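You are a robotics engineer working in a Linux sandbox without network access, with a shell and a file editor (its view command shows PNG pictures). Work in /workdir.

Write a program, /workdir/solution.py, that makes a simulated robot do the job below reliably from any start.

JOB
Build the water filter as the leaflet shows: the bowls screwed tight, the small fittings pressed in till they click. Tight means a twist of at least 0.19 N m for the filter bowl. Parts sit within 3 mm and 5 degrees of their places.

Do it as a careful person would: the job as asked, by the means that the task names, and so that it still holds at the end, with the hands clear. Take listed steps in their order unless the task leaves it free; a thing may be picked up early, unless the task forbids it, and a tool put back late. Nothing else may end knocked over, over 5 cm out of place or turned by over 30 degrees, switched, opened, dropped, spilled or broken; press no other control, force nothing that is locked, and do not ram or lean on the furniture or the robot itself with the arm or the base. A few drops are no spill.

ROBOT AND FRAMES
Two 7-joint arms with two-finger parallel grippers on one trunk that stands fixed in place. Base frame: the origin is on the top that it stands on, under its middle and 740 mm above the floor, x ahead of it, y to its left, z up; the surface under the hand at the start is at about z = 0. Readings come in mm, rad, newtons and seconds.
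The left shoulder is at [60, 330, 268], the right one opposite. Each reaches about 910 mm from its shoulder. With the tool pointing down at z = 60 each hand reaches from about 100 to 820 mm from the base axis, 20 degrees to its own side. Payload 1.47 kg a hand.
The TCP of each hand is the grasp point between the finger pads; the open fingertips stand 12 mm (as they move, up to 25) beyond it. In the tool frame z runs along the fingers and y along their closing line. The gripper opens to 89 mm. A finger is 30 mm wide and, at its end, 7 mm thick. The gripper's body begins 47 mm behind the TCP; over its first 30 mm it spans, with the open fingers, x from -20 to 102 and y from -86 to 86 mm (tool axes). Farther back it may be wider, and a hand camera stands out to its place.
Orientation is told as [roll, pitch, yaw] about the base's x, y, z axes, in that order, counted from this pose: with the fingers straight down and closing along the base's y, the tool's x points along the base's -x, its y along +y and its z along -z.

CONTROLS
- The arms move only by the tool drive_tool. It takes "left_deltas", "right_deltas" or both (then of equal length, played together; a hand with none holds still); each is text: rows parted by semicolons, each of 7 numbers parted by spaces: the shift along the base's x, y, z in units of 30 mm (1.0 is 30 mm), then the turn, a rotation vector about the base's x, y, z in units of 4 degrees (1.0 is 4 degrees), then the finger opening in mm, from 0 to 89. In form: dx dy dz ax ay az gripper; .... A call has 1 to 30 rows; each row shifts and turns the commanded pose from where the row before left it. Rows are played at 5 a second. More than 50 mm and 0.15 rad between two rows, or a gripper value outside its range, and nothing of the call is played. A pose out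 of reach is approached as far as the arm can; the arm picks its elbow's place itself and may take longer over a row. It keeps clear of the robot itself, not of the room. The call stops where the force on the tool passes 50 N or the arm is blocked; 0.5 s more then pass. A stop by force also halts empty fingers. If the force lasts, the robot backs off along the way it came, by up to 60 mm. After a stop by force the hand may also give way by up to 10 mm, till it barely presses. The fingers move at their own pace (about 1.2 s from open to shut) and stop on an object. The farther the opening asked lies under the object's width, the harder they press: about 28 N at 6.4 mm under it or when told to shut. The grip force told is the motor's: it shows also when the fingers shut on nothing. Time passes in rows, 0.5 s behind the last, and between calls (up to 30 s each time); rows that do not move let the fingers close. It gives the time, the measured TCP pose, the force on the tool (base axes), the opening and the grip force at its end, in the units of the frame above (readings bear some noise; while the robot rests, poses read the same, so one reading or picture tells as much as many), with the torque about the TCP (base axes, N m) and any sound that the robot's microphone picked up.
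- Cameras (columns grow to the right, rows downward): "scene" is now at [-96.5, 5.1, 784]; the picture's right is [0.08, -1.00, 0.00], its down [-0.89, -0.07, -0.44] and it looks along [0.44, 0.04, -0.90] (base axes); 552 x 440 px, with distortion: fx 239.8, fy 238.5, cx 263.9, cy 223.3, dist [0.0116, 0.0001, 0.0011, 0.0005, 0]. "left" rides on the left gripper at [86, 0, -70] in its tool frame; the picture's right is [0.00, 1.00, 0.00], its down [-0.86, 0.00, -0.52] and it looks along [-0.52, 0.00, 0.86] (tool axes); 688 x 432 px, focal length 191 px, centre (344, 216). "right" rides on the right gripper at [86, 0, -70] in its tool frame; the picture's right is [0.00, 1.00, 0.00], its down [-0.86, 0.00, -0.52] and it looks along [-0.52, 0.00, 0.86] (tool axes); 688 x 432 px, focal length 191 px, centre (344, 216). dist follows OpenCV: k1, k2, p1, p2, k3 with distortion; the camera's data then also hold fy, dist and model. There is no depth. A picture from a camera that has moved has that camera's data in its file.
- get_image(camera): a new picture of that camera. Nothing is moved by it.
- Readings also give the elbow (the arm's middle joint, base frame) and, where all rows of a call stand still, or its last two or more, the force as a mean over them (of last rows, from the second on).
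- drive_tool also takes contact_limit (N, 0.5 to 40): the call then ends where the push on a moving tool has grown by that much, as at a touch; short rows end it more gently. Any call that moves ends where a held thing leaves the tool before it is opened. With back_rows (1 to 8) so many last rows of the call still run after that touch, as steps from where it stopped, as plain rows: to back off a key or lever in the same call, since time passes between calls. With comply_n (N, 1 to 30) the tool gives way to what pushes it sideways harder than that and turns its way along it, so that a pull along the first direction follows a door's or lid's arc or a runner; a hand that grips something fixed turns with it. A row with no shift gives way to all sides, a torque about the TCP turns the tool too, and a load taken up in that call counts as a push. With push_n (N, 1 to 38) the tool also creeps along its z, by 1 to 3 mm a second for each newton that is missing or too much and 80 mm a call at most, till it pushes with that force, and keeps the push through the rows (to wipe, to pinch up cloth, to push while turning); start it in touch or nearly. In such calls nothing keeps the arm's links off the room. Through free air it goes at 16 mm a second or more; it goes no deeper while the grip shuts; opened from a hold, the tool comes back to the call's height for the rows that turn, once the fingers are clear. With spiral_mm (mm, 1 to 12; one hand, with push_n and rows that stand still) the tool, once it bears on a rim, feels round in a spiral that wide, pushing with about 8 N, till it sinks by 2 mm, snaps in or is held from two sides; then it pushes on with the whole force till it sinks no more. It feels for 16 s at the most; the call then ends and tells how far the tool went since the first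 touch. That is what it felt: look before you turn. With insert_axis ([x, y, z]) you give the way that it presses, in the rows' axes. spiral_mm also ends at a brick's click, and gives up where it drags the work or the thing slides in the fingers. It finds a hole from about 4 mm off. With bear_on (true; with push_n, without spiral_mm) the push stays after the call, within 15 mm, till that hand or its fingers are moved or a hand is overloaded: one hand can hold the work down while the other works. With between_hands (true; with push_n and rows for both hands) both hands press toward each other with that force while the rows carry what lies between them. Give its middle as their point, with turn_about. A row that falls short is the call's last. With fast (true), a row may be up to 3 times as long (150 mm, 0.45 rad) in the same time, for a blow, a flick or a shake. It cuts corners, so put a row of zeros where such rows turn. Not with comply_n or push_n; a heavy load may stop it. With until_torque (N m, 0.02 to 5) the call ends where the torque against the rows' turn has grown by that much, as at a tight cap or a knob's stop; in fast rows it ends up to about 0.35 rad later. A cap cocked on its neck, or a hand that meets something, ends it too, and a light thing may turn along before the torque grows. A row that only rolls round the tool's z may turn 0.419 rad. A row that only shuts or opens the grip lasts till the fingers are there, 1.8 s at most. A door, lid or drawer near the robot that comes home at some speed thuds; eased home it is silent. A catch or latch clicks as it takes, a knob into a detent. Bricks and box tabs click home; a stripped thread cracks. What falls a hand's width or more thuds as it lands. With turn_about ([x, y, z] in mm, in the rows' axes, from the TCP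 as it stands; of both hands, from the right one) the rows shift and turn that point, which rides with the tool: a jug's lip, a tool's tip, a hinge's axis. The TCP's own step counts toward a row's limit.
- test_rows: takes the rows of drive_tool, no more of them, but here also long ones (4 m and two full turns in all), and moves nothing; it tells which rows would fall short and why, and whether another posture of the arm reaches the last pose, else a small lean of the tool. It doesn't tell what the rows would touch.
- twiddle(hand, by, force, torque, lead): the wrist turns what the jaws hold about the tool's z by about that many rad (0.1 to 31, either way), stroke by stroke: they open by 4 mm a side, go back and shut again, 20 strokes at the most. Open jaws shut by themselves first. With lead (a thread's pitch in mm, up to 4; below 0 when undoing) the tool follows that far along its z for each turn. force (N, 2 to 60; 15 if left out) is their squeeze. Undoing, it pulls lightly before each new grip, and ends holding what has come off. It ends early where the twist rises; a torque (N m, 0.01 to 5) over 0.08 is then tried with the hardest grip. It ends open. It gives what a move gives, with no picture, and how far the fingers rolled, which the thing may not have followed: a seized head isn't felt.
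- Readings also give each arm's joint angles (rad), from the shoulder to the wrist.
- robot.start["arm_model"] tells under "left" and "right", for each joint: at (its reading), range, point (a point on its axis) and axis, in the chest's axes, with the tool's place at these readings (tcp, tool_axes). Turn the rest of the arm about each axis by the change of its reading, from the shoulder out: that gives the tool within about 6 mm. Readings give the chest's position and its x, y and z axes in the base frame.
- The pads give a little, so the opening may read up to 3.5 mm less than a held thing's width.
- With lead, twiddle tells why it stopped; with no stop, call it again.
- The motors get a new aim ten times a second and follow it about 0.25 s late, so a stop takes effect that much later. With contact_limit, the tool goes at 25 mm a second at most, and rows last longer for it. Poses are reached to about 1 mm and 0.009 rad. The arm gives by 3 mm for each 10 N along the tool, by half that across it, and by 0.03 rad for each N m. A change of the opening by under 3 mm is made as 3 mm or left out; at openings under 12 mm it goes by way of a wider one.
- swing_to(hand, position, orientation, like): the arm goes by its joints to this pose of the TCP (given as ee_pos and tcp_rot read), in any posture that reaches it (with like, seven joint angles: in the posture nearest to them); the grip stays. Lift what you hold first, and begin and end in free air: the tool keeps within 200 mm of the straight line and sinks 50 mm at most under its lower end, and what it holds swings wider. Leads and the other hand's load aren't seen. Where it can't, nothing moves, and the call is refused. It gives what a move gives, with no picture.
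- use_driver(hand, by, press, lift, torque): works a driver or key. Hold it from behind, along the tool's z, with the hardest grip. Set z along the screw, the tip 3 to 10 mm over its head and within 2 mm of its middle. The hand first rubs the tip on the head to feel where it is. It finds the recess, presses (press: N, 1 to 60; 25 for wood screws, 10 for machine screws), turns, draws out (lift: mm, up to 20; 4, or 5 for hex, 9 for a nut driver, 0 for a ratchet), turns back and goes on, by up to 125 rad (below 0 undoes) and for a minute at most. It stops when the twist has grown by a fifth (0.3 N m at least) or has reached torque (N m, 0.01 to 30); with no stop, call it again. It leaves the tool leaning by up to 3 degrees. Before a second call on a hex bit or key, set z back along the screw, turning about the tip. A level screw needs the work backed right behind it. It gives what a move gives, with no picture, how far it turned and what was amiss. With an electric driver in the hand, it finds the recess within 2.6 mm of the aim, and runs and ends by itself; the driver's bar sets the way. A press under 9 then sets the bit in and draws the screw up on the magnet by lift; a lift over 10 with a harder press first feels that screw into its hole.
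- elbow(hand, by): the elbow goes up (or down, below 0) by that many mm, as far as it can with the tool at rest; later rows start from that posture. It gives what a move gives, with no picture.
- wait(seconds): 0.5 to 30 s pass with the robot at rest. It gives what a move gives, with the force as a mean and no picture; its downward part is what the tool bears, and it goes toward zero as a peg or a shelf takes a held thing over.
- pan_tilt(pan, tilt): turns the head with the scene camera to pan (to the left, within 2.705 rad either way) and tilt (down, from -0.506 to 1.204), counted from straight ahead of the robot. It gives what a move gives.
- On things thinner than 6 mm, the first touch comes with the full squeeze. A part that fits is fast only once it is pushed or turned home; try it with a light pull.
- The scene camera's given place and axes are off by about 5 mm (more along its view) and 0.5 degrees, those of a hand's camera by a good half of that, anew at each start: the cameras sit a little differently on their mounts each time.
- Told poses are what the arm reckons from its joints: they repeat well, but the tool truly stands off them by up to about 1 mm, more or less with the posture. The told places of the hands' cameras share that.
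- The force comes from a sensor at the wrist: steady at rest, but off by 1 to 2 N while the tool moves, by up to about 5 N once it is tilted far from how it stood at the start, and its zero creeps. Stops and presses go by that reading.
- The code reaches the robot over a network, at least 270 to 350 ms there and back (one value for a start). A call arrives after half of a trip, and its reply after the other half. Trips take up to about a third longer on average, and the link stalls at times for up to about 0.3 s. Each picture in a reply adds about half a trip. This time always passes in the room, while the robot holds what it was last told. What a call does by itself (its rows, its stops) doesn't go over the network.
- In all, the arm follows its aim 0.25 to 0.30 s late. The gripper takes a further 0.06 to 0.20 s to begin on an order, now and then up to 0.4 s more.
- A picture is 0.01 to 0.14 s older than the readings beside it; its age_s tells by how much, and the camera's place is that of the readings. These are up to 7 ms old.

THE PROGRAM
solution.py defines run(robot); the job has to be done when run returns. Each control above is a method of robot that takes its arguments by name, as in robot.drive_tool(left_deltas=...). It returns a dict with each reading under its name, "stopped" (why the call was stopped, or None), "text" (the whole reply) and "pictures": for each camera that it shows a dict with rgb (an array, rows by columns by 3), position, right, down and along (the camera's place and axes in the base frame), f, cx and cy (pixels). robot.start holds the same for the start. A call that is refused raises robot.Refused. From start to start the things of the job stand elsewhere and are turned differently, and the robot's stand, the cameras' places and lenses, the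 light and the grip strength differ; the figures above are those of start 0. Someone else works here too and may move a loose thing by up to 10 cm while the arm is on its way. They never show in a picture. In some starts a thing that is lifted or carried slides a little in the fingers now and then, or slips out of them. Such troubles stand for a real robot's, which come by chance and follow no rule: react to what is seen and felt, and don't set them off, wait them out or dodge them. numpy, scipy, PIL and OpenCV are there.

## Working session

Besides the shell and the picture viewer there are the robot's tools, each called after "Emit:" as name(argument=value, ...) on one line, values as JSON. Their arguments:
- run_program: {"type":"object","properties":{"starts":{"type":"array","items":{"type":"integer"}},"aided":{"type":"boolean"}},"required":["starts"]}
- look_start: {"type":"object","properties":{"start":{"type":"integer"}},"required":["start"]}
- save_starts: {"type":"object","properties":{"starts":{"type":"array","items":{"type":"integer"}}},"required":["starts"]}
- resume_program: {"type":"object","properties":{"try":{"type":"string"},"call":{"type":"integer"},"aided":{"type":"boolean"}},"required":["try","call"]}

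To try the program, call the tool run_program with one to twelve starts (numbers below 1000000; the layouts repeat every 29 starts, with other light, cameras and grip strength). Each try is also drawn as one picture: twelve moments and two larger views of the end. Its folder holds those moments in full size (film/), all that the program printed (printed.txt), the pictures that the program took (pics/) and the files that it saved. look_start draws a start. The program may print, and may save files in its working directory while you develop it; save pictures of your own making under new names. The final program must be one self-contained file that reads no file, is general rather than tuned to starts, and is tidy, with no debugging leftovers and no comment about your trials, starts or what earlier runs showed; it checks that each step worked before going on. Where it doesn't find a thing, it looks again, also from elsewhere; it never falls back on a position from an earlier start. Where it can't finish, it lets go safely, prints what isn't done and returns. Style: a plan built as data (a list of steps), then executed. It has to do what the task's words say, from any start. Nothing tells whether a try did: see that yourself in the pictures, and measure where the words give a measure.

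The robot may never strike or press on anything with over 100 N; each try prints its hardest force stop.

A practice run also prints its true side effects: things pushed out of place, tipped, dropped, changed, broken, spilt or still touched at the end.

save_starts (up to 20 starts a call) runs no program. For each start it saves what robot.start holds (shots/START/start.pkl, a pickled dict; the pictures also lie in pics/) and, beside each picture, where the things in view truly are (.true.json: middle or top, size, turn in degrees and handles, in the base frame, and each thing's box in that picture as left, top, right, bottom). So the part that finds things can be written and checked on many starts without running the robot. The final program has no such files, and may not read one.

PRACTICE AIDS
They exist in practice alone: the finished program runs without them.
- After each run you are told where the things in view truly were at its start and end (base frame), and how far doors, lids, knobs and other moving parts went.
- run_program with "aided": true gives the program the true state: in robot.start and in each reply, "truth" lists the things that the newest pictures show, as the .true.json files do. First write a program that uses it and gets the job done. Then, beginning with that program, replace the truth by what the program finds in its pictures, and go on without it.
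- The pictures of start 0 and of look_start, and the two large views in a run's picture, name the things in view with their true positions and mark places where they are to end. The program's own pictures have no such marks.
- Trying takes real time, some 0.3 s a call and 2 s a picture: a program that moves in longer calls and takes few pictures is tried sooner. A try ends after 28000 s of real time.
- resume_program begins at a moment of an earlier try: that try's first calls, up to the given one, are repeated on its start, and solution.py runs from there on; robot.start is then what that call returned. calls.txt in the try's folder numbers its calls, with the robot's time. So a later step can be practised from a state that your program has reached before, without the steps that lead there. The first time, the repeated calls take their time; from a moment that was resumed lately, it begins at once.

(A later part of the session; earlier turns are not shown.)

```bash
cd /workdir; cat src/h_work.py
```

```text
# ---------------------------------------------------------------------------------------------------- the work

# Hand positions (x, y to the hand's own side, heading in degrees) for each round of looking over the table.
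VIEWPOINTS = (((250, 390, -90), (235, 130, 0), (345, 130, 180), (345, 380, 180)),
              ((330, 470, -45), (340, 250, 60), (260, 20, -90), (400, 200, -120)),
              ((200, 560, -90), (420, 480, 90), (330, 60, 90), (240, 200, 180)))
UNSEEN = block((-300, 900), (-900, 900), (-50, 180)) + block((520, 900), (-900, 900), (0, 290)) + block((650, 900), (-900, 900), (0, 900))
THREAD_LEAD, THREAD_LENGTH, FEWEST_TURNS = 2.8, 8.0, 4 * np.pi
SOCKET_PLAY = 1.8 * DEG

# How a part goes home: how far above its place it must come in, how far above it the rim is, and whether it clicks.
Fitting = namedtuple("Fitting", "entry rim clicks")
ON_A_TOP, IN_A_HOLE = Fitting(0, 0, False), Fitting(14.5, 14.5, False)
ON_A_PEG, ON_A_THREAD = Fitting(16, 16, False), Fitting(78, 4, False)
IN_A_SOCKET, ON_A_SHAFT = Fitting(14.4, 14.4, True), Fitting(12, 12, True)


class Fitter:
    """Looks, picks parts up and mounts them."""

    def __init__(self, robot, parts):
        self.body, self.bench = Body(robot), Bench(parts)
        self.in_doubt = True

    def take_turn(self, hand, obstacles):
        """Gets the other arm out of this hand's way."""
        self.body.other(hand).park(obstacles)
        self.body.active = hand
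        if hand.opening < OPEN:
            hand.grip(OPEN)

    def survey(self):
        """Looks over the table, from further places too, till everything is found."""
        bench, views = self.bench, []
        for viewpoints in VIEWPOINTS:
            for hand in sorted(self.body.hands, key=lambda hand: hand is not self.body.active):
                views = views[-11:] + self._tour(hand, viewpoints)
            evidence = Evidence(views)
            bench.find_fixtures(evidence)
            if bench.board is not None:
                bench.find_parts(evidence)
            note("survey", views=views)
            del evidence
            for part in bench.loose():
                if part.pose is not None and not part.certain:
                    self.inspect(part)
            if bench.leaflet is not None and all(part.pose is not None for part in bench.parts):
                break
        if bench.board is None:
            raise Trouble("the base and its board were not found")
        self.in_doubt = False

    def _tour(self, hand, viewpoints):
        known, views = UNSEEN if self.bench.board is None else self.bench.obstacles(), []
        self.take_turn(hand, known)
        if hand.arm.clearance(hand.joints[None], UNSEEN, True) < 10:
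            hand.park(known)
        for x, y, heading in viewpoints:
            with suppress(Trouble):
                hand.go_to([pose((x, hand.side * y, 250), tool_turn(yaw=hand.side * heading * DEG))], UNSEEN + known + hand.surroundings())
                views.append(hand.look())
        if views and hand.mount is None:
            hand.calibrate(views)
        return views

    def handier(self, point):
        """The hand that is better placed to work over a point, with the other arm out of its way."""
        hand = min(self.body.hands, key=lambda hand: hand.arm.awkwardness(point + 360 * Z) + 0.15 * (hand is not self.body.active))
        self.take_turn(hand, self.bench.obstacles())
        return hand

    def look_at(self, hand, part, views):
        """The views and, if the hand can get there, one more that shows a part from near by and from another side."""
        other, points = self.body.other(hand), apply(part.pose, part.kind.marks)
        obstacles = self.bench.obstacles() + hand.surroundings() + other.arm.solids(other.joints).grown(15)
        tools = viewpoints(points, self.bench.solids(part.pose) + hand.in_sight(), [view.eye for view in views])
        tools = tools[(hand_clearance(tools, obstacles) > 25) & np.isfinite(hand.arm.awkwardness(tools[:, :3, 3] - 270 * tools[:, :3, 2]))]
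        for first in range(0, min(len(tools), 42), 6):
            with suppress(Trouble):
                hand.go_to(tools[first:first + 6], obstacles)
                return views + [hand.look()]
        return views

    def inspect(self, part):
        """Finds a part's pose anew from three sides near by."""
        hand, views = self.handier(part.pose[:3, 3]), []
        for _ in range(3):
            views = self.look_at(hand, part, views)
        before = part.pose  # DEV
        if len(views) > 1:
            self.bench.find_closely(part, Evidence(views))
        note("inspect", part=part, views=views, before=before)

    def recheck(self, part, view):
        """Corrects a part's pose by a view from near by, and gives the change."""
        bench, before = self.bench, part.pose
        for reaches in ((4, 2), (12, 6, 3, 2)):
            found = bench.refit(part, before, [view], firmness((8, 8, 0.7), (0.04, 0.04, 0.2)), reaches)
            if found.match > part.kind.sure + 0.05:
                break
        note("recheck", part=part, found=found, before=before, view=view)
        if found.seen >= 15:
            part.pose = bench.settle(part, found, [view])
            if found.match < 0.6 * part.kind.sure or part.kind.apart(part.pose, before) > 14:
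                part.pose = None
                raise Trouble(f"the {part.name} is not where it was")
        return part.pose @ inverse(before)

    def check_round(self, part, view):
        """Makes sure that the loose parts near this one have not been moved."""
        for other in self.bench.loose():
            if other is not part and other.pose is not None and not other.missed and np.linalg.norm((other.pose - part.pose)[:3, 3]) < 220:
                found = self.bench.refit(other, other.pose, [view], firmness((3, 3, 1), (0.03, 0.03, 0.05)), (5, 2))
                note("round", part=other, found=found, before=other.pose)
                if found.seen > 40 and found.match < 0.4 * other.kind.sure:
                    other.missed = True
                    raise Trouble(f"the {other.name} is not where it was")

    def roomiest(self, part, place, tool, width):
        """The widest opening with which the hand can come to the tool's pose at a part in that place, or None."""
        before = stand_off(tool, part.kind.shape.at(place), width)
        poses = through([shifted(before, 30 * Z), before, tool], step=10)
        for play, needed in ((16, 3.0), (12, 2.0), (9, 0.8), (7, 0.0), (4, -0.5)):
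            aside, below = (self.bench.obstacles(part, 0.0, flat).clearance(poses, hand_body(width, width + play), 4.0).min() for flat in (False, True))
            if aside > needed and below > -1.5 and self.body.guards.clearance(poses, hand_body(width, width + play), 4.0).min() > 2 * needed - 5:
                return min(width + play, OPEN)
        return None

    def reach_for(self, part, move):
        """Sets the open fingers round the part, looking twice on the way; gives the part's pose as the move means it."""
        hand, bench, kind = move.hand, self.bench, part.kind
        self.take_turn(hand, bench.obstacles())
        hand.swing(move.posture, bench.obstacles() + hand.surroundings())
        view = hand.look()
        start = self.recheck(part, view) @ move.start
        self.check_round(part, view)
        if (opening := self.roomiest(part, start, start @ move.grasp, move.width)) is None:
            raise Trouble(f"no room for the fingers at the {part.name}")
        hand.grip(opening if move.width else 0)
        before = stand_off(start @ move.grasp, kind.shape.at(start), move.width)
        rise = min(max(apply(start, kind.skin)[:, 2].max() - before[2, 3] + 35, 30), (move.hover - before)[2, 3])
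        hand.travel(at_height(before, move.hover[2, 3]), shifted(before, rise * Z), step=12)
        change = self.recheck(part, hand.look())
        start, before = change @ start, change @ before
        hand.travel(shifted(before, rise * Z))
        if hand.creep(before, start @ move.grasp, limit=5.0, step=3.5):
            if np.linalg.norm((hand.tool - start @ move.grasp)[:3, 3]) > 3.5:
                raise Trouble(f"the fingers met something on their way to the {part.name}")
            hand.travel(shifted(hand.tool, 1.5 * Z))
        return start

    def pick_up(self, part, move, start):
        """Grips the part and draws it a little way up; gives its pose in the tool frame."""
        hand, meant = move.hand, inverse(move.grasp)
        held = shifted(meant, (inverse(hand.tool) @ start - meant)[:3, 3] * (1, 0, 1))
        hand.grip(0)
        note("grip", part=part, hand=hand, move=move, pick=start @ move.grasp)
        if not hand.loaded or abs(hand.gap - move.width) > 4.5:
            raise Trouble(f"the {part.name} is not well in the fingers")
        if hand.creep(shifted(hand.tool, 16 * (start[:3, 2] if self.bench.in_holder(start) else Z)), limit=12.0, step=4.0):
            raise Trouble(f"the {part.name} does not come up")
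        return held

    def in_hand(self, hand, part, held, views, pivots=()):
        """Fits a held part near its believed pose in the tool frame, and as if it had swung so far between the pads.

        Things of the part's own colour count as larger than they are, so that their outline is not taken for the part's.
        """
        tool, kind, rated = hand.tool, part.kind, []
        part.pose, grip = tool @ held, apply(tool, [(0, 0, fingertip(hand.gap) - 10)])[0]
        scene = self.bench.solids(part.pose)
        alike = scene[np.isin(scene.colours, kind.shape.colours)].grown(2.5)
        looks = (kind.shape, scene + alike, 0.0), (kind.shape.painted(CHROME), scene + alike[alike.colours != GLASS].painted(CHROME), 0.08)
        for pivot, slack, reaches in [(0, 1, (6, 3, 2))] + [(pivot, 4, (14, 7, 3, 2)) for pivot in pivots]:
            firm = firmness((2.5 * slack, 0.7, 1.2 * slack), (0.004, 0.03 * slack, 0.004), tool[:3, :3])
            guess = turned(part.pose, pivot * tool[:3, 1], grip)
            for shape, things, toll in looks:
                found = fit(shape, guess, views, things, firm, reaches, apply(inverse(guess), [grip])[0])
                rated.append((found.match - toll - 0.01 * slack - 0.08 * abs(pivot), found))
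        best = max(rated, key=lambda entry: entry[0])[1]
        note("in_hand", part=part, fits=[rated[0][1], best], held=held, tool=tool, view=views[-1], views=views)
        return best

    def sight(self, goal, view):
        """The goal as the view shows it, by the features of the base or the board round it."""
        bench = self.bench
        shape, known = (BOARD_SHAPE, bench.board) if bench.in_holder(goal) else (BASE_SHAPE, bench.base)
        found = fit(shape, known, [view], bench.solids(known), firmness((3, 3, 0.7), (0.002, 0.002, 0.01)), (12, 6, 3, 2),
                    (inverse(known) @ goal)[:3, 3])
        note("sight", found=found, known=known, goal=goal, view=view, shape=shape)
        if found.match < 0.3 and found.seen > 60:
            raise Trouble("the base or the board is not where it was")
        return found.pose @ inverse(known) @ goal

    def line_up(self, part, move, held, entry, wary):
        """Brings the held part over its goal by sight; gives the tool's pose with the part home, and the part's in it.

        Where the part may have moved in the fingers, the other hand looks at it too.
        """
        hand, kind, place, helped = move.hand, part.kind, None, False
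        for _ in range(7):
            view = hand.look()
            found = self.in_hand(hand, part, held, [view])
            plain = found.match > kind.sure - 0.03 and kind.apart(found.pose, part.pose) < 4.5
            if wary or not (plain or helped):
                hand.travel(at_height(hand.tool, move.across[-1, 2, 3]))
                view, helper = hand.look(), self.body.other(hand)
                part.pose = hand.tool @ held
                found = self.in_hand(hand, part, held, self.look_at(helper, part, [view]), np.arange(-45, 46, 15) * DEG)
                helper.park(self.bench.obstacles())
                if found.match < 0.55 * kind.sure:
                    raise Trouble(f"the {part.name} cannot be made out in the fingers")
                plain, helped, place, held = True, True, None, inverse(hand.tool) @ found.pose
            seen = inverse(hand.tool) @ found.pose if plain else held
            part.pose = hand.tool @ seen
            goal = self.sight(move.goal, view) if entry else move.goal
            before, place = place, goal @ inverse(seen)
            if -place[2, 2] < np.cos(MOST_LEAN + 8 * DEG) or self.roomiest(part, goal, place, move.width) is None:
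                raise Trouble(f"the {part.name} sits in the fingers so that they would not fit in")
            over = shifted(place, (entry + 9) * Z)
            height = max(hand.tool[2, 3], over[2, 3])
            hand.travel(at_height(over, height), at_height(over, min(height, over[2, 3] + 20)), step=15)
            wary = bool(hand.creep(over, limit=6.0, step=5.0))
            if not wary and before is not None and np.linalg.norm((place - before)[:3, 3]) < 2.5:
                return place, seen
        raise Trouble(f"the {part.name} does not keep still in the fingers")

    def insert(self, hand, place, fitting):
        """Lowers the part till it bears, feeling for the hole if it meets the rim, and presses it in if it clicks."""
        def height():
            return hand.tool[2, 3] - place[2, 3]

        self.body.sounds.clear()
        if fitting.entry > fitting.rim:
            hand.creep(shifted(place, (fitting.rim + 6) * Z), limit=5.0, step=5.0)
        bears = hand.creep(shifted(place, -(12 if fitting.rim else 25) * Z), limit=9.0 if fitting.rim else 4.0)
        note("down", hand=hand, place=place)
        if not bears or not fitting.rim:
            return bool(bears)
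        if height() > max(fitting.rim - 7, 3):
            hand.drive([hand.tool], push_n=9, spiral_mm=4, insert_axis=[0, 0, -1])
            note("spiral", hand=hand, place=place)
        if height() < -5 or np.linalg.norm((hand.tool - place)[:2, 3]) > 10:
            return False
        return self.press(hand, place, fitting) if fitting.clicks else height() < max(fitting.rim - 7, 3)

    def press(self, hand, place, fitting):
        """Presses a part that has found its hole straight down, and harder if need be; tells whether it has clicked."""
        for limit in (25.0, 36.0):
            height = hand.tool[2, 3] - place[2, 3]
            if self.body.sounds[-1:] != ["snap"] and height < fitting.rim - 5:
                hand.creep(shifted(hand.tool, -(max(height, 0) + 0.5 * limit + 4) * Z), limit=limit, step=1.5)
                note("press", hand=hand, place=place)
        return self.body.sounds[-1:] == ["snap"]

    def let_go(self, part, hand, width):
        hand.grip(self.roomiest(part, part.pose, hand.tool, width) or width + 4)
        self.withdraw(hand, stand_off(hand.tool, part.kind.shape.at(part.pose), width))

    def withdraw(self, hand, by_way_of):
        """Takes an empty hand to a pose near by and from there straight up into free air."""
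        hand.creep(by_way_of, shifted(by_way_of, 20 * Z), limit=10.0, step=5.0)
        hand.travel(*clear_above(by_way_of, self.bench.obstacles(), hand.surroundings()))

    def put_back(self, part, move, start):
        """Takes the held part back along its way and sets it down where it was."""
        hand, pick = move.hand, start @ move.grasp
        if np.linalg.norm((hand.tool - pick)[:3, 3]) > 20:
            nearest = np.abs(move.across - at_height(hand.tool, move.across[0, 2, 3])).sum((1, 2)).argmin()
            hand.creep(shifted(hand.tool, 15 * Z), limit=12.0, step=4.0)
            hand.travel(at_height(hand.tool, move.across[0, 2, 3]), *move.across[nearest::-1], at_height(pick, move.across[0, 2, 3]))
            hand.creep(shifted(pick, 20 * Z), step=5.0)
        hand.creep(shifted(pick, -5 * Z))
        part.pose = start
        self.let_go(part, hand, move.width)

    def carry_out(self, part, move, fitting):
        """Takes a part to the move's goal; where it will not go in there, it is put back."""
        hand, start, blamed = move.hand, move.start, move.start
        try:
            start = self.reach_for(part, move)
            held = self.pick_up(part, move, start)
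            part.clicked, part.screwed, part.doubted = False, 0.0, []
            hand.travel(*move.across)
            blamed = move.goal
            for attempt in range(3):
                place, held = self.line_up(part, move, held, fitting.entry, attempt > 0)
                if self.insert(hand, place, fitting):
                    break
                hand.creep(at_height(hand.tool, place[2, 3] + fitting.entry + 25), limit=20.0, step=4.0)
            else:
                part.doubted.append(start)
                raise Trouble(f"the {part.name} does not go in")
        except Trouble:
            hand.failures.append(blamed @ move.grasp)
            if hand.loaded:
                part.pose = None
                self.put_back(part, move, start)
            raise
        drift = (hand.tool - place)[:3, 3] * (1, 1, 0)
        if fitting.clicks and np.linalg.norm(drift) > 3.5:
            self.bench.put_base(shifted(self.bench.base, drift))
        part.pose = (shifted(place, drift) if fitting.clicks else hand.tool) @ held
        self.let_go(part, hand, move.width)
        part.clicked = self.body.sounds[-1:] == ["snap"]

    def push_aside(self, part, move):
        """Pushes a part with the shut fingers; where it ends up has to be seen."""
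        hand = move.hand
        hand.failures.append(move.start @ move.grasp)
        way = (move.goal - self.reach_for(part, move))[:3, 3] * (1, 1, 0)
        hand.creep(shifted(hand.tool, way), limit=8.0, step=4.0)
        self.withdraw(hand, shifted(hand.tool, -5 * unit(way)))
        part.pose, self.in_doubt = None, True

    def confirm(self, part, seat, fitting):
        """Makes sure that a part that has just been let go is in its seat, and notes where the base now stands."""
        bench, view = self.bench, self.body.active.look()
        part.pose = bench.base @ seat
        base = fit(BASE_SHAPE, bench.base, [view], bench.solids(bench.base), firmness((3, 3, 0.05), (0.0005, 0.0005, 0.006)), (10, 5, 2), seat[:3, 3])
        note("sight", found=base, known=bench.base, goal=part.pose)
        if base.match > 0.45 and base.seen > 80:
            bench.put_base(base.pose)
            part.pose = bench.base @ seat
        found = bench.refit(part, part.pose, [view], firmness((1.5, 1.5, 2), (0.01, 0.01, 0.1)), (6, 4, 2))
        note("confirm", part=part, found=found, before=part.pose, view=view)
        if found.seen >= 25 and found.match < 0.55 * part.kind.sure:
            part.pose = None
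            raise Trouble(f"the {part.name} has not stayed in its place")
        if fitting.clicks and not part.clicked:
            raise Trouble(f"the {part.name} has not clicked in")

    def screw_tight(self, part):
        """Turns a bowl down its thread, stroke by stroke, till it is tight; where it jams early, it is turned back once."""
        hand, width = self.over_the_top(part), BOWL.holds[0].width
        firm = tight = eased = False
        for _ in range(14):
            hand.grip(width + 13)
            hand.drive(self.stroke(hand, part, 0.28))
            self.body.call("wait", seconds=0.5)
            idle, twist = hand.force, hand.moment[2]
            hand.grip(0)
            if abs(hand.gap - width) > 4.5:
                raise Trouble("the bowl is not between the fingers")
            hand.drive([shifted(hand.tool, 0.3 * (hand.force - idle) * (1, 1, 0))])
            first = hand.joints[6]
            if not firm:
                firm = "torque" in hand.drive(self.stroke(hand, part, -0.14), until_torque=0.08)
            while firm and len(rows := self.stroke(hand, part, -0.012)[:30]) > 10:
                if stop := hand.drive(rows, until_torque=max(0.4 - abs(hand.moment[2] - twist), 0.05)):
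                    tight = "torque" in stop
                    break
                firm = abs(hand.moment[2] - twist) > 0.08
            part.screwed += abs(hand.joints[6] - first)
            note("stroke", hand=hand, turn=part.screwed, firm=firm)
            if tight and part.screwed < FEWEST_TURNS and not eased:
                first, firm, tight, eased = hand.joints[6], False, False, True
                hand.drive(self.stroke(hand, part, 0.14))
                part.screwed -= abs(hand.joints[6] - first)
            if tight:
                break
        hand.grip(width + 13)
        self.withdraw(hand, hand.tool)
        if not tight or part.screwed < FEWEST_TURNS:
            raise Trouble("the bowl does not screw home")

    def stroke(self, hand, part, step):
        """The poses by which the hand can roll about the vertical in such steps; going clockwise it follows the thread."""
        angles = np.arange(1, min(6.2 / abs(step), 60))[:, None] * step
        poses = pose(hand.tool[:3, 3] + np.minimum(angles, 0) * THREAD_LEAD / (2 * np.pi) * Z, rot(angles * Z) @ hand.tool[:3, :3])
        passed = hand.arm.follow(hand.joints[None], poses)[0][0]
        obstacles = self.bench.obstacles(part) + hand.surroundings()
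        free = (hand.arm.room(passed) > min(0.15, hand.arm.room(hand.joints) - 0.002)) & (hand.arm.clearance(passed, obstacles) > 8)
        free &= obstacles.clearance(poses[:len(passed)], hand_body(56.0, 69.0), 2.0) > 1
        return poses[:np.argmin(np.r_[free, False])]

    def over_the_top(self, part):
        """Sets the open fingers of the handier hand round the top of a bowl, and gives that hand."""
        bench, grasp = self.bench, pose((0, 0, 79 + fingertip(56.0)), TOOL_DOWN)
        hand = self.handier(part.pose[:3, 3])
        hand.go_to(shifted(BOWL.alike(part.pose)[::3] @ grasp, 80 * Z), bench.obstacles() + hand.surroundings())
        view = hand.look()
        found = bench.refit(part, part.pose, [view], firmness((3, 3, 3), (0.03, 0.03, 0.01)), (8, 4, 2))
        note("top", part=part, found=found, before=part.pose, view=view)
        top = pose(apply(found.pose, [grasp[:3, 3]])[0], axes_along(-Z, hand.tool[:3, 0]))
        hand.opening = 72.0
        hand.travel(shifted(top, 35 * Z), step=8)
        if hand.creep(top, limit=5.0, step=4.0):
            raise Trouble("the fingers met something above the bowl")
        return hand

    def press_spout(self, part):
        """Takes the spout by its bend, so that the flat pads turn it to its heading, stands it upright and presses it in."""
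        bench, width = self.bench, SPOUT.holds[0].width
        hand, seat = self.handier(part.pose[:3, 3]), pose((*SPOUT_SOCKET, 34))
        grasps = pose((-12, 0, 109 + fingertip(width)), yawed(TOOL_DOWN, 2))
        hand.go_to(shifted(bench.base @ seat @ grasps, 70 * Z), bench.obstacles() + hand.surroundings())
        home = self.sight(bench.base @ seat, hand.look())
        place = max(home @ grasps, key=lambda tool: tool[:3, 0] @ hand.tool[:3, 0])
        leaning = turned(place, -SOCKET_PLAY * (not part.clicked) * home[:3, 1], home[:3, 3])
        hand.grip(50)
        hand.travel(shifted(leaning, 35 * Z), step=8)
        if hand.creep(shifted(leaning, 1.5 * Z), limit=5.0, step=4.0):
            raise Trouble("the fingers met something above the spout")
        self.body.sounds[:] = ["snap"] * part.clicked
        hand.grip(0)
        hand.creep(shifted(place, 1.5 * Z), limit=5.0)
        note("squeeze", hand=hand, place=place)
        flat = abs(hand.gap - width) < 1.8
        if flat:
            self.press(hand, place, IN_A_SOCKET)
        hand.grip(30)
        self.withdraw(hand, hand.tool)
        part.clicked = flat and self.body.sounds[-1:] == ["snap"]
        self.confirm(part, seat, IN_A_SOCKET)

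    def recover(self):
        """Frees the working hand after trouble; what is known is in doubt till the table has been looked over."""
        self.in_doubt, hand, obstacles = True, self.body.active, self.bench.obstacles()
        with suppress(Trouble):
            if hand.holding:
                hand.grip(hand.gap + 10)
            if hand.tool[2, 3] < 200:
                back = shifted(hand.tool, -35 * hand.tool[:3, 2])
                free = obstacles.clearance(back[None], hand_body(hand.opening, hand.opening), 1.0) > 0
                self.withdraw(hand, back if free else hand.tool)

    def stand_clear(self):
        for hand in sorted(self.body.hands, key=lambda hand: hand is not self.body.active):
            with suppress(Trouble):
                self.take_turn(hand, self.bench.obstacles())
                hand.park(self.bench.obstacles())
```

```bash
cd /workdir; cat src/i_job.py; cat dev/final.py dev/build.sh dev/use_harness.sh; cat dev/harness.py
```

```text
# ---------------------------------------------------------------------------------------------------- the job

# The leaflet's steps; those that share a stage may be taken in any order. Places are in the frame of the filter's base.
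Step = namedtuple("Step", "name kind place fitting finish", defaults=[None])
PLAN = [
    [Step("black cartridge", CARTRIDGES[BLACK], (*SEATS[BLACK], 44), ON_A_PEG),
     Step("white cartridge", CARTRIDGES[WHITE], (*SEATS[WHITE], 44), ON_A_PEG),
     Step("orange cartridge", CARTRIDGES[ORANGE], (*SEATS[ORANGE], 44), ON_A_PEG)],
    [Step("middle bowl", BOWL, (*SEATS[BLACK], 40), ON_A_THREAD, Fitter.screw_tight)],
    [Step("left bowl", BOWL, (*SEATS[WHITE], 40), ON_A_THREAD, Fitter.screw_tight)],
    [Step("right bowl", BOWL, (*SEATS[ORANGE], 40), ON_A_THREAD, Fitter.screw_tight)],
    [Step("flush stopper", STOPPER, (*RED_SOCKET, 34), IN_A_SOCKET)],
    [Step("inlet elbow", ELBOW, (*BLUE_SOCKET, 34), IN_A_SOCKET)],
    [Step("flow knob", KNOB, (*KNOB_SHAFT, 38), ON_A_SHAFT)],
    [Step("spout", SPOUT, (*SPOUT_SOCKET, 34), IN_A_HOLE, Fitter.press_spout)]]
SEARCH_ORDER = (BOWL, CARTRIDGES[ORANGE], KNOB, STOPPER, ELBOW, CARTRIDGES[BLACK], CARTRIDGES[WHITE], SPOUT)
TURNS_PER_STEP = 20


def still_open(bench, steps):
    return [step for step in steps if not any(part.kind is step.kind and part.seat is not None
                                              and np.allclose(part.seat[:2, 3], step.place[:2]) for part in bench.parts)]


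def next_move(fitter, choices):
    """The move that brings one of the choices (step, part, seat) nearer, if need be by setting a part aside."""
    body, bench = fitter.body, fitter.bench
    for margin, (step, part, seat) in product((1.0, 0.0), choices):
        if move := Planner(body, bench, part, margin).towards(seat):
            return step, part, move
    step, part, seat = choices[0]
    others = [other for other in bench.loose() if other is not part and other.pose is not None]
    at_seat, at_part = ([other for other in others if other.kind.shape.at(other.pose).distance(point, 100.0) < 70]
                        for point in (seat[:3, 3], apply(part.pose, [part.kind.middle])[0]))
    for other in at_seat + [part] + at_part:
        planner = Planner(body, bench, other, 0.0)
        if move := planner.aside() or planner.nudge():
            return step, other, move
    raise Trouble(f"no way to take the {part.name} was found")


def advance(fitter, steps):
    """Makes one move for one of the steps."""
    bench = fitter.bench
    for part in bench.loose():
        if part.kind is steps[0].kind is SPOUT and part.pose is not None:
            fitter.inspect(part)
    choices = [(step, part, bench.base @ pose(step.place)) for step in steps
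               for part in bench.loose() if part.kind is step.kind and part.pose is not None]
    if not choices:
        raise Trouble(f"the {steps[0].name} was not found")
    choices.sort(key=lambda choice: (steps.index(choice[0]), np.linalg.norm((choice[1].pose - choice[2])[:3, 3])))
    step, part, seat = choices[0]
    if not part.stands_at(seat) or (step.fitting.clicks and not part.clicked):
        step, part, move = next_move(fitter, choices)
        final = np.linalg.norm(move.goal[:3, 3] - apply(bench.base, [step.place])) < 1
        note("move", part=part, move=move, final=final)
        if not move.width:
            return fitter.push_aside(part, move)
        fitter.carry_out(part, move, step.fitting if final else IN_A_HOLE if bench.in_holder(move.goal) else ON_A_TOP)
        if not final:
            fitter.recheck(part, move.hand.look())
            return
        fitter.confirm(part, pose(step.place), step.fitting)
    if step.finish:
        step.finish(fitter, part)
    part.seat = pose(step.place - THREAD_LENGTH * (step.kind is BOWL) * Z)
    bench.put_base(bench.base)


def work_through(fitter, plan):
    """Works at the first stage with open steps till all are done or the turns for a stage are used up."""
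    turns = [TURNS_PER_STEP * len(stage) for stage in plan]
    while open_stages := [k for k, stage in enumerate(plan) if still_open(fitter.bench, stage)]:
        stage = open_stages[0]
        if turns[stage] == 0:
            return
        turns[stage] -= 1
        try:
            note("state", fitter=fitter)
            if fitter.in_doubt:
                fitter.survey()
            else:
                advance(fitter, still_open(fitter.bench, plan[stage]))
        except Trouble as trouble:
            print(f"Trying again: {trouble}.")
            note("trouble", text=str(trouble))
            fitter.recover()


def run(robot):
    steps = [step for stage in PLAN for step in stage]
    parts = [Part("bowl" if step.kind is BOWL else step.name, step.kind) for step in steps]
    fitter = Fitter(robot, sorted(parts, key=lambda part: SEARCH_ORDER.index(part.kind)))
    note("begin", fitter=fitter)
    work_through(fitter, PLAN)
    fitter.stand_clear()
    missing = [step.name for step in still_open(fitter.bench, steps)]
    print(f"Not done: {', '.join(missing)}." if missing else "The filter is built.")
    note("end", fitter=fitter)
import re,glob
s=''.join(open(f).read() for f in sorted(glob.glob('/workdir/src/[a-z]_*.py')))
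s=re.sub(r'\n\ndef note\(.*?\n(?:    .*\n)*','',s)
s=''.join(l for l in s.splitlines(True) if not re.search(r'^\s*note\(|# DEV$|self\.why|self\.total',l.rstrip()))
s=re.sub(r'\n+# -{60,}(.*)\n+',lambda m:'\n\n\n# '+'-'*100+m[1]+'\n\n',s)
s=re.sub(r'(# -{60,}.*\n\n)(def |class |@)',r'\1\n\2',s) if False else s
assert 'note(' not in s and 'DEV' not in s
compile(s,'s','exec'); open('/workdir/solution.py','w').write(s); print(len(s.splitlines()),'lines')
#!/bin/bash
cd /workdir; cat src/[a-z]_*.py > dev/sol.py
printf "import sys; sys.path.insert(0,'/workdir/dev')\nfrom harness import run\n" > /workdir/solution.py
import sys,os,json,pickle,time,traceback,re,shutil
sys.path.insert(0,'/workdir/dev')
import sol
from sol import *
np.set_printoptions(precision=1,suppress=True,linewidth=220)
LIMIT=5
class Spy:
    def __init__(s,r,start): s.r=r; s.start=start; s.Refused=r.Refused; s.n=0; s.truth=[]; s.pic=None; s.alltruth=[]; s.log=open('log.txt','w')
    def __getattr__(s,name):
        def f(**k):
            s.n+=1
            try: x=getattr(s.r,name)(**k)
            except s.Refused as e: s.log.write(f'{s.n} {name} REFUSED {e}\n'); raise
            if 'truth' in x and name=='get_image': s.truth=x['truth']
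            if name=='get_image': s.alltruth=s.alltruth[-11:]+[x.get('truth') or []]; s.pic=(s.n,k['camera']); x['pictures'][k['camera']]['n']=s.n
            h=k.get('hand') or ('left' if 'left_deltas' in k else 'right' if 'right_deltas' in k else None)
            opt={a:b for a,b in k.items() if a not in('left_deltas','right_deltas','position','orientation','like','hand')}
            line=f'{s.n} t{x.get("time",0):.0f} {name} {h or ""} {opt or ""}'
            if h:
                if name=='drive_tool': rows=k[h+'_deltas'].split(';'); line+=f' rows{len(rows)} g{rows[0].split()[-1][:4]}'
                line+=f' p{np.array(x[h+"_ee_pos"])} r{np.array(x[h+"_tcp_rot"])/DEG} F{np.array(x[h+"_ft_force"])} M{x[h+"_moment"]} gap{x[h+"_finger_gap"]}/{x[h+"_gripper_force"]}'
                if name=='swing_to': line+=' dq%.2f'%np.abs(np.array(x[h+'_joint angles'])-k['like']).max()
            line+=' '+' || '.join(l for l in x['text'].split('\n') if l and not re.match(r'(time|left_|right_|chest|head pan|truth|(left|right) joints allow|picture|camera)',l))[:420]*(name!='get_image')
            s.log.write(line+'\n'); s.log.flush(); return x
        return f
def err(spy,part,P):
    key=part.name.split()[-1] if 'cartr' not in part.name else part.name
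    ts=[t for t in spy.truth if key in t['name']]
    if not ts: return ''
    c=apply(P,[part.kind.middle+(1.85*Z if part.kind is KNOB else 0)])[0]; t=min(ts,key=lambda t:np.linalg.norm(t['centre']-c))
    tilt=angle_between(P[:3,2],Z)/DEG
    yaw='' if part.kind.round or tilt>20 else ' yaw%.0f'%((np.arctan2(P[1,0],P[0,0])/DEG-90-t['yaw']+180)%360-180)
    return f'err{c-t["centre"]} tilt{tilt:.0f}/{t["tilt"]}{yaw}'
def delta(a,b,at=None):
    at=np.zeros(3) if at is None else at
    return f'{apply(a,[at])[0]-apply(b,[at])[0]}{rotvec(a[:3,:3]@b[:3,:3].T)/DEG}'
def state(f):
    b=f.bench
    return dict(base=b.base,board=b.board,leaflet=b.leaflet,parts=[{k:v for k,v in vars(p).items() if k!='kind'} for p in b.parts],hands=[(h.mount,h.opening) for h in f.body.hands],
                active=f.body.active.name,doubt=f.in_doubt,readings={k:v for k,v in f.body.readings.items() if k not in('pictures','truth')})
def restore(f,st):
    b=f.bench; b.base,b.board,b.leaflet=st['base'],st['board'],st['leaflet']; f.in_doubt=st['doubt']
    for p,d in zip(b.parts,st['parts']): vars(p).update(d)
    for h,(m,o) in zip(f.body.hands,st['hands']): h.mount,h.opening=m,o; f.body.active=h if h.name==st['active'] else f.body.active
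def run(robot):
    t0=time.time(); st=None; start=robot.start; shutil.copy('/workdir/dev/sol.py','sol_copy.py')
    if 'arm_model' not in start or start['time']>1:
        cfg=json.load(open('/workdir/dev/resume.json')); st=pickle.load(open(f'/workdir/runs/{cfg["try"]}/state_{cfg["call"]}.pkl','rb')); start=st['readings']
    spy=Spy(robot,start); F=[]; T=[]; notes=open('notes.pkl','wb')
    if st: spy.n=cfg['call']
    brief=open('brief.txt','w')
    def say(*a,loud=False):
        line=f'[{spy.n}] '+' '.join(map(str,a)); spy.log.write('#### '+line+'\n'); brief.write(line+'\n'); brief.flush()
        if loud: print(line,flush=True)
    def note(what,**k):
        p=k.get('part'); h=k.get('hand'); v=k.get('view')
        if v is not None:
            pickle.dump(dict(what=what,n=v.picture['n'],cam=spy.pic[1],frame=v.frame,robot=v.robot._fields(),f=v.f,more=[(w.picture['n'],w.frame,w.robot._fields()) for w in k.get('views',[])[:-1]],state=state(F[0]),part=p and F[0].bench.parts.index(p),truth=spy.truth,
                        **{a:(tuple(b) if a=='found' else [tuple(x) for x in b] if a=='fits' else b) for a,b in k.items() if a in('found','fits','before','held','tool','known','goal')}),notes); notes.flush()
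        if what=='begin':
            F.append(k['fitter'])
            if st: restore(F[0],st)
        elif what=='state': pickle.dump(state(F[0]),open(f'state_{spy.n}.pkl','wb'))
        elif what=='move':
            m=k['move']; A,B=m.start@m.grasp,m.goal@m.grasp
            say('MOVE',p.name,m.hand.name,'%.0f>%.0f@%.0f'%(np.arccos(-A[2,2].clip(-1,1))/DEG,np.arccos(-B[2,2].clip(-1,1))/DEG,np.arctan2(-B[1,2],-B[0,2])/DEG),'cam','up' if A[2,0]>0 else 'low','w',m.width,m.start[:3,3].round(),'->',m.goal[:3,3].round(),'final' if k['final'] else 'via','t%.0f cpu%.0f'%(F[0].body.readings['time'],time.process_time()))
        elif what in('recheck','top','round','confirm'): f=k['found']; say(' ',what,p.name if what=='round' else '','%.2f/%d'%(f.match,f.seen),delta(f.pose,k['before'],p.kind.middle),err(spy,p,f.pose))
        elif what=='in_hand':
            f=max(k['fits'],key=lambda f:f.match); f=k['fits'][-1]; say('  in_hand'+'2'*(len(k['views'])>1),*['%.2f/%d'%(f.match,f.seen) for f in k['fits']],delta(inverse(k['tool'])@f.pose,k['held'],p.kind.middle),err(spy,p,f.pose))
        elif what=='sight': f=k['found']; say('  sight %.2f/%d'%(f.match,f.seen),delta(f.pose@inverse(k['known'])@k['goal'],k['goal']))
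        elif what=='grip': say('  grip gap',h.gap,'off',(h.tool-k['pick'])[:3,3],'F',h.force)
        elif what in('down','spiral','press','squeeze'): say(' ',what,(h.tool-k['place'])[:3,3],'F',h.force,*['M',h.moment*100]*(what=='squeeze'),'gap',h.gap,F[0].body.sounds)
        elif what=='inspect':
            pickle.dump(dict(what='survey',near=F[0].bench.parts.index(p),before=k['before'],views=[(v.picture['n'],v.frame,v.robot._fields()) for v in k['views']],state=state(F[0]),truth=spy.alltruth),notes); notes.flush()
            keep=spy.truth; spy.truth=[t for ts in spy.alltruth[-3:] for t in ts]
            say('INSPECT',p.name,len(k['views']),'LOST' if p.pose is None else delta(p.pose,k['before'],p.kind.middle)+' '+err(spy,p,p.pose)); spy.truth=keep
        elif what=='trouble':
            say('TROUBLE',k['text']); T.append(1)
            if len(T)>=LIMIT: raise RuntimeError('too many troubles')
        elif what=='survey':
            pickle.dump(dict(what=what,views=[(v.picture['n'],v.frame,v.robot._fields()) for v in k['views']],state=state(F[0]),truth=spy.alltruth),notes); notes.flush()
            b=F[0].bench; keep=spy.truth; spy.truth=[t for ts in spy.alltruth[-len(k['views']):] for t in ts]
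            say('SURVEY',len(k['views']),'base',None if b.base is None else b.base[:3,3],'leaflet',b.leaflet is not None,'|',' | '.join(p.name[:6]+' '+('NONE' if p.pose is None else err(spy,p,p.pose)+'?'*(not p.certain)) for p in b.loose())); spy.truth=keep
        elif what=='stroke': say('  stroke %.1f'%k['turn'],k['firm'],h.tool[:3,3],'F',h.force,'M',h.moment[2])
        elif what=='end': say('END t%.0f cpu%.0f real%.0f rss%.0f'%(F[0].body.readings['time'],time.process_time(),time.time()-t0,__import__('resource').getrusage(0).ru_maxrss/1e3),loud=True)
        else: say(what,{a:b for a,b in k.items() if isinstance(b,(str,int,float,tuple))})
    sol.note=note
    if os.path.exists('/workdir/dev/opts.py'): exec(open('/workdir/dev/opts.py').read(),dict(vars(sol),sol=sol,START=int(os.getcwd().split('start')[-1])))
    try: sol.run(spy)
    except RuntimeError as e: say('ABORT',e,loud=True)
    except Exception: say(traceback.format_exc()[-700:],loud=True)
```

```bash
cd /workdir; cat dev/t_ih2.py; cat dev/ed.py; cat dev/rec.py; grep -n PLAN dev/*.py | grep -v sol.py; ls runs | tail -30 | tr '\n' ' '
```

```text
import sys; sys.path.insert(0,'/workdir/dev')
from rec import *
import types,collections
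np.set_printoptions(precision=1,suppress=True)
R=collections.defaultdict(list)
for r in sys.argv[1:]:
    for k in cases(r,['in_hand']):
        p=k['p']; ts=[t for t in k['truth'] if (p.name.split()[-1] if 'cartr' not in p.name else p.name) in t['name']]
        if not ts or p.kind is BOWL or p.kind is KNOB: continue
        views=[view_of(k['run'],*m) for m in k['more']]+[k['mk']()]
        f=types.SimpleNamespace(bench=k['bench']); h=types.SimpleNamespace(tool=k['tool'],gap=35.0 if 'cartr' in p.name else 15.)
        for wide in ((0,1) if len(views)>1 or 'white' in p.name else (0,)):
            b=Fitter.in_hand(f,h,p,k['held'],views,np.arange(-45,46,15)*DEG if wide else ())
            e=np.linalg.norm(apply(b.pose,[p.kind.middle])[0]-ts[0]['centre']); tl=angle_between(b.pose[:3,2],Z)/DEG; tl=min(abs(tl-ts[0]['tilt']),abs(180-tl-ts[0]['tilt']))
            R[p.name[:6],wide,len(views)].append((b.match,b.seen,e,tl))
for k,v in sorted(R.items()): v=np.array(v); print(k,len(v),'match %.2f'%np.median(v[:,0]),'low',(v[:,0]<.72).sum(),'med',np.median(v,0)[1:],'bad',((v[:,2]>4.5)|(v[:,3]>5)).sum())
def sub(f,a,b):
    s=open(f).read(); assert s.count(a)==1,(f,a[:60],s.count(a)); open(f,'w').write(s.replace(a,b))
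def between(f,a,b,new):
    s=open(f).read(); i=s.index(a); j=s.index(b,i) if b else len(s); open(f,'w').write(s[:i]+new+s[j:])
A,B,C,D,E,F,G,H,I=['/workdir/src/'+n+'.py' for n in 'a_geom b_robot c_parts d_vision e_motion f_bench g_plan h_work i_job'.split()]
import sys,pickle,glob,json,os,re
sys.path.insert(0,'/workdir/dev')
import numpy as np, cv2
import sol
from sol import *
import harness
def pics(run):
    calls=[int(l.split()[0]) for l in open(f'{run}/log.txt') if ' get_image ' in l[:24]]
    files=sorted((f for f in glob.glob(f'{run}/pics/*.png') if not os.path.basename(f).startswith('000_')),key=lambda f:int(os.path.basename(f).split('_')[0]))
    return dict(zip(calls[-len(files):],files))
def picture(f):
    d=json.load(open(f[:-4]+'.json')); d['rgb']=cv2.imread(f)[...,::-1].copy(); return d
def notes(run):
    out=[]; f=open(f'{run}/notes.pkl','rb')
    while True:
        try: out.append(pickle.load(f))
        except EOFError: return out
from data import show,tile
def run_dir(r): return glob.glob(f'/workdir/runs/{r}')[0]
def bench_of(st):
    steps=[s for g in PLAN for s in g]
    parts=sorted([Part("bowl" if s.kind is BOWL else s.name,s.kind) for s in steps],key=lambda p:SEARCH_ORDER.index(p.kind))
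    b=Bench(parts); b.base,b.board,b.leaflet=st['base'],st['board'],st['leaflet']
    for p,d in zip(parts,st['parts']): vars(p).update(d)
    return b
def view_of(run,n,frame,robot):
    p=picture(pics(run)[n]); p['n']=n; return View(p,frame,Solids(*robot))
def cases(r,what=None,ns=None):
    run=run_dir(r)
    for k in notes(run):
        if k['what']=='survey' or (what and k['what'] not in what) or (ns and k['n'] not in ns): continue
        b=bench_of(k['state']); k['bench']=b; k['p']=None if k['part'] is None else b.parts[k['part']]; k['run']=run
        k['mk']=lambda k=k:view_of(run,k['n'],k['frame'],k['robot'])
        yield k
class Dummy:
    class Refused(Exception): pass
    def __init__(s,start): s.start=start
def fitter_at(r,n):
    st=pickle.load(open(f'{run_dir(r)}/state_{n}.pkl','rb')); b=bench_of(st)
    f=Fitter(Dummy(st['readings']),b.parts); harness.restore(f,st); return f
def describe(m):
    if m is None: return 'None'
    A,B=m.start@m.grasp,m.goal@m.grasp
    return '%s %.0f>%.0f@%.0f cam %s w%.0f %s -> %s'%(m.hand.name,np.arccos(-A[2,2].clip(-1,1))/DEG,np.arccos(-B[2,2].clip(-1,1))/DEG,np.arctan2(-B[1,2],-B[0,2])/DEG,'up' if A[2,0]>0 else 'low',m.width,m.start[:3,3].round(),m.goal[:3,3].round())
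def choices_of(f):
    b=f.bench; steps=next(s for g in PLAN if (s:=still_open(b,g)))
    c=[(step,part,b.base@pose(step.place)) for step in steps for part in b.loose() if part.kind is step.kind and part.pose is not None]
    return sorted(c,key=lambda c:(steps.index(c[0]),np.linalg.norm((c[1].pose-c[2])[:3,3])))
dev/plan.py:49:PLAN[:]=[[s._replace(finish=None) for s in g] for g in PLAN]
dev/plan.py:52:    for stage in PLAN:
dev/rec.py:21:    steps=[s for g in PLAN for s in g]
dev/rec.py:46:    b=f.bench; steps=next(s for g in PLAN if (s:=still_open(b,g)))
dev/t26.py:7:            for st in [x for g in PLAN[:5] for x in g]: b.parts.append(Part(st.name,st.kind,None,pose(st.place-8*Z*(st.kind is BOWL))))
dev/t_spout.py:4:    for stage in PLAN[:-1]:
dev/t_spout.py:10:    pl=Planner(body,b,sp); m=pl.towards(b.base@pose(PLAN[-1][0].place))
016_start0 016_start1 016_start2 016_start3 017_start30 017_start32 017_start34 017_start37 017_start50 017_start51 017_start55 017_start56 018_start30 018_start55 018_start6 018_start9 019_start6 020_start16 020_start37 020_start50 020_start51 020_start6 021_start30 021_start37 021_start39 021_start45 021_start47 021_start50 021_start55 021_start57 
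```

```bash
cd /workdir; for d in runs/021_*; do echo == $d; grep -A12 "MOVE white" $d/brief.txt | grep -E "MOVE|in_hand|down|spiral|TROUBLE|confirm" | cut -c1-170 | head -14; done
```

```text
== runs/021_start30
[62] MOVE white cartridge left 15>15@-45 cam low w 35.0 [ 252. -221.    8.] -> [247. 123.  52.] final t134 cpu26
[84]   in_hand 0.45/101 0.56/97 [ 0.4 -0.1  1.4][-0. -1.  0.] err[ 0.3 -0.8 -0.6] tilt1/1
[90]   in_hand2 0.44/139 0.62/128 [6.7 0.1 1.7][  0.  -15.9  -0. ] err[ 4.5 -5.1 -2.5] tilt16/1
[97]   in_hand 0.56/58 0.56/58 [-0.1  0.   0.5][-0.  -0.2 -0. ] err[ 5.  -5.6 -1.2] tilt0/16
[99]   down [-0.5  0.3  4.3] F [ 0.1 -0.9 -0.5] gap 34.4 []
== runs/021_start37
[61] MOVE white cartridge left 30>60@-15 cam up w 35.0 [  82. -207.   17.] -> [246. 122.  52.] final t133 cpu26
[85]   in_hand 0.56/128 0.87/92 [ 3.9  0.2 -1.2][ 0.  -1.1 -0. ] err[ 2.5 -1.1 -3. ] tilt1/179
[92]   in_hand2 0.64/189 0.82/194 [ 0.8 -0.1 -0.4][-0.   0.6  0.1] err[ 0.4 -0.5 -0.6] tilt1/179
[101]   in_hand 0.16/126 0.91/125 [ 0.7  0.4 -0.1][-0.  -0.1  0. ] err[ 1.2 -0.4 -1.4] tilt0/180
[103]   down [ 1.2 -0.3 -1. ] F [ 2.4 -1.   1.3] gap 33.7 []
== runs/021_start39
[70] MOVE white cartridge right 21>15@-30 cam up w 35.0 [ 451. -197.   17.] -> [ 486. -383.   17.] via t153 cpu32
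[89]   in_hand 0.92/129 0.92/129 [ 0.9 -0.3  0.6][ 0.  -0.9 -0.1] err[-0.1  0.2 -0.8] tilt91/91
[92]   in_hand 0.85/129 0.85/129 [ 1.  -0.2  0.5][ 0.  -0.7 -0. ] err[-0.7  0.4  0.1] tilt90/90
[94]   down [ 0.3 -0.6  0.3] F [0.3 0.5 0.5] gap 35.6 []
[99] MOVE white cartridge right 38>52@15 cam up w 35.0 [ 421. -353.   17.] -> [245. 125.  52.] final t208 cpu34
[118]   in_hand 0.29/108 0.76/108 [ 0.5 -0.1 -0.4][-0.1 -0.7  0.1] err[ 0.4  0.5 -1.5] tilt1/180
[121]   in_hand 0.38/109 0.83/109 [ 0.3  0.2 -0.4][-0.1  0.1  0.1] err[ 0.9  0.2 -0.3] tilt1/180
[123]   down [-0.   0.1 -0. ] F [ 1.  -0.6  0.9] gap 34.9 []
[128]   confirm  0.71/110 [-0.9  0.1 -0.4][ 0.2  0.2 -0. ] err[ 0.3  0.3 -0.3] tilt0/180
[128] MOVE orange cartridge left 0>0@-94 cam low w 35.0 [ 197. -262.    8.] -> [247. -47.  52.] final t264 cpu37
== runs/021_start45
[61] MOVE white cartridge left 38>52@-15 cam low w 35.0 [ 164. -175.   17.] -> [246. 174.  52.] final t134 cpu25
[82] TROUBLE the left hand has lost what it held
[117] MOVE white cartridge left 38>52@-15 cam low w 35.0 [  76. -207.   17.] -> [246. 173.  52.] final t243 cpu39
[139]   in_hand 0.84/48 0.84/48 [ 1.8  0.1 -0.7][0.  0.7 0. ] err[-0.9 -0.6  3. ] tilt1/179
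[142]   in_hand 0.94/45 0.94/45 [ 1.9  0.  -0.7][0.  0.8 0. ] err[-0.8  0.2  2.2] tilt0/179
[144]   down [0.2 0.2 2.4] F [-0.6  0.1  1.8] gap 33.5 []
[149]   confirm  0.91/32 [ 0.5 -0.4  4.4][ 0.   0.1 -0. ] err[ 0.2 -0.   4.5] tilt0/180
[149] MOVE orange cartridge left 38>52@-90 cam up w 35.0 [ 270. -333.   17.] -> [246.   3.  52.] final t319 cpu41
== runs/021_start47
[61] MOVE white cartridge right 15>15@30 cam low w 35.0 [ 290. -216.    8.] -> [247. 122.  52.] final t134 cpu25
[76]   in_hand 0.69/106 0.83/106 [ 0.6 -0.   0.5][ 0. -1. -0.] err[ 2.3  0.6 -0.2] tilt1/0
[79]   in_hand 0.72/87 0.86/106 [ 0.1 -0.1  0.7][ 0.  -0.7 -0. ] err[ 2.  -0.  -0.3] tilt0/1
[81]   down [0.5 0.7 0.1] F [ 0.4 -0.4  1.2] gap 34.8 []
== runs/021_start50
[59] MOVE white cartridge right 30>60@45 cam up w 35.0 [ 411. -276.   17.] -> [197.  73.  52.] final t125 cpu26
[77]   in_hand 0.66/134 0.66/134 [-0.8  0.1  1. ][-0.  0.  0.] err[-0.1 -0.3 -1.1] tilt0/0
[85]   in_hand2 0.69/174 0.69/174 [-1.1 -0.   1. ][-0.  -0.5  0. ] err[-0.4 -0.4 -1. ] tilt0/0
[94]   in_hand 0.27/99 0.80/133 [ 0.7 -0.2 -0.1][-0.   0.1  0. ] err[ 0.6  0.  -1. ] tilt0/0
[96]   down [-0.1 -0.2 -0.8] F [ 0.  -1.4  1.6] gap 33.9 []
== runs/021_start55
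[59] MOVE white cartridge left 15>15@-45 cam low w 35.0 [ 216. -238.    8.] -> [246. 122.  52.] final t122 cpu31
[82]   in_hand 0.59/91 0.68/105 [ 1.4 -0.1 -0.2][-0.1 -0.5  0. ] err[ 1.8 -1.4  0.1] tilt1/0
[88]   in_hand2 0.51/117 0.71/127 [-0.4 -0.1  2.7][ 0.  -0.1 -0. ] err[ 0.   0.2 -2.4] tilt0/0
[96]   in_hand 0.46/66 0.66/98 [-0.3  0.   0.2][ 0.   0.1 -0. ] err[-0.1  0.  -2.9] tilt0/0
[98]   down [-0.2  0.2 -2. ] F [-0.7  0.9  0. ] gap 34.8 []
== runs/021_start57
[72] MOVE white cartridge right 30>30@60 cam up w 35.0 [ 227. -180.    8.] -> [244. 122.  52.] final t153 cpu26
[88]   in_hand 0.88/73 0.88/73 [ 1.6 -0.2 -0.2][-0.1  0.7 -0. ] err[-1.8 -1.2  1.6] tilt1/0
[91]   in_hand 0.64/33 0.64/33 [ 2.9 -0.2 -0.5][0.  1.3 0. ] err[-2.7 -2.5  3.2] tilt1/1
[91]   in_hand 0.64/33 0.92/90 [11.8  0.4 -3.6][-0.1  3.7 -0. ] err[-6.3 -7.6 10.2] tilt3/1
```

```bash
cd /workdir; cat dev/t_show.py; grep -A30 "MOVE white" runs/021_start57/brief.txt | cut -c1-170 | head -34; OMP_NUM_THREADS=1 python3 dev/t_show.py white in_hand 330 5 021_start30 021_start37 021_start50 021_start55 021_start57 2>&1 | tail -30
```

```text
import sys; sys.path.insert(0,'/workdir/dev')
from rec import *
# t_show.py part what size cols run...
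ims=[]
for r in sys.argv[5:]:
    for k in cases(r,sys.argv[2].split(',')):
        if k['p'] is None or sys.argv[1] not in k['p'].name: continue
        P=k['found'][0] if 'found' in k else k['fits'][-1][0]
        v=k['mk'](); ims.append(show(v,k['p'].kind.shape.at(P),k['bench'].solids(k['p'].pose),size=int(sys.argv[3])))
        cv2.putText(ims[-1],f"{r[4:]} {k['what']} {k['n']}",(3,14),0,.5,(255,255,0),1)
tile(ims,int(sys.argv[4]))
[72] MOVE white cartridge right 30>30@60 cam up w 35.0 [ 227. -180.    8.] -> [244. 122.  52.] final t153 cpu26
[77]   recheck  0.93/100 [-0.5  0.2  0.4][ 0.6 -0.4 -0.6] err[-1.2 -0.   0.6] tilt1/0
[77]   round bowl 0.89/194 [-1.1 -0.5 -0.9][-0.1 -0.2 -0. ] err[-1.7 -0.1 -1.3] tilt0/0
[77]   round bowl 0.83/79 [-1.4 -0.2 -0.1][-0.   0.2  0. ] err[-1.8  0.1 -0.5] tilt0/0
[77]   round orange cartridge 0.97/99 [-0.4  0.2  0.7][ 0.7 -0.  -0. ] err[-1.3  0.3  0.8] tilt1/0
[77]   round spout 0.00/0 [0. 0. 0.][0. 0. 0.] err[ 0.5  1.3 -1.5] tilt4/5 yaw-0
[81]   recheck  0.95/117 [-0.1 -0.1  0.6][-0.1  0.  -0.5] err[-1.4 -0.1  0.7] tilt0/0
[84]   grip gap 33.9 off [-0.3 -0.  -0.1] F [ 0.5 -0.4  0.6]
[88]   in_hand 0.88/73 0.88/73 [ 1.6 -0.2 -0.2][-0.1  0.7 -0. ] err[-1.8 -1.2  1.6] tilt1/0
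[88]   sight 0.82/566 [-0.4  0.2 -0.3][0.  0.  0.2]
[91]   in_hand 0.64/33 0.64/33 [ 2.9 -0.2 -0.5][0.  1.3 0. ] err[-2.7 -2.5  3.2] tilt1/1
[91]   in_hand 0.64/33 0.92/90 [11.8  0.4 -3.6][-0.1  3.7 -0. ] err[-6.3 -7.6 10.2] tilt3/1
[91]   sight 0.85/565 [0.1 1.  0.1][-0.   0.   0.1]
[94]   in_hand 0.74/40 0.74/40 [ 5.2 -0.1 -1.4][-0.   2.9 -0. ] err[ -8.4 -10.9  12.3] tilt3/3
[94]   sight 0.74/614 [-0.1  0.5 -0.3][0.  0.  0.1]
[96]   down [ 1.9  2.6 25.9] F [ 0.5 -0.4 -0.1] gap 33.9 []
[97]   spiral [ 2.6  2.9 25.4] F [ 2.4 -1.   8.7] gap 33.9 []
[100]   in_hand 0.43/44 0.43/44 [-3.3  1.6 -1.2][-0.   1.9  0. ] err[-7.8 -6.5  7.6] tilt2/7
[100]   in_hand 0.43/44 0.77/83 [ 1.6 -0.9 -2.1][ 0.  16.8 -0. ] err[ -7.6 -11.2  10.4] tilt17/7
[100]   sight 0.89/523 [-0.6  0.8 -0.2][0.  0.  0.1]
[103]   in_hand 0.45/53 0.45/53 [-0.4 -0.2  0.1][-0.  -0.3 -0. ] err[ -8.  -12.9   6.9] tilt1/10
[103]   sight 0.65/451 [-0.2  1.3 -0.6][ 0.  -0.   0.2]
[105]   down [ 3.1  3.9 22.6] F [ 0.4 -0.7 -0.3] gap 33.6 []
[106]   spiral [8.6 8.9 3.7] F [ 0.4 -0.4  1.6] gap 33.6 []
[109]   in_hand 0.21/69 0.21/69 [-2.4 -1.   1.4][ 0.  -1.5 -0. ] err[-10.  -18.4   3.4] tilt3/15
[113]   in_hand2 0.22/86 0.59/118 [-17.   -0.5   1.1][-0.2  7.7 -0. ] err[-3.3 -5.4  1.7] tilt6/15
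[116]   sight 0.66/529 [ 0.   0.9 -0.2][-0.  -0.   0.1]
[119]   in_hand 0.48/68 0.48/68 [-2.4  0.4 -1.1][-0.1  0.4 -0. ] err[-2.5 -3.6  2.4] tilt1/10
[119]   sight 0.55/489 [-0.2  1.2 -0.7][ 0.  -0.   0.2]
[121]   down [ 0.9 -1.9  3.9] F [-0.6 -3.4  1.6] gap 33.6 []
[126]   sight 0.81/561 [-0.4  0.9 -0. ][0. 0. 0.]
```

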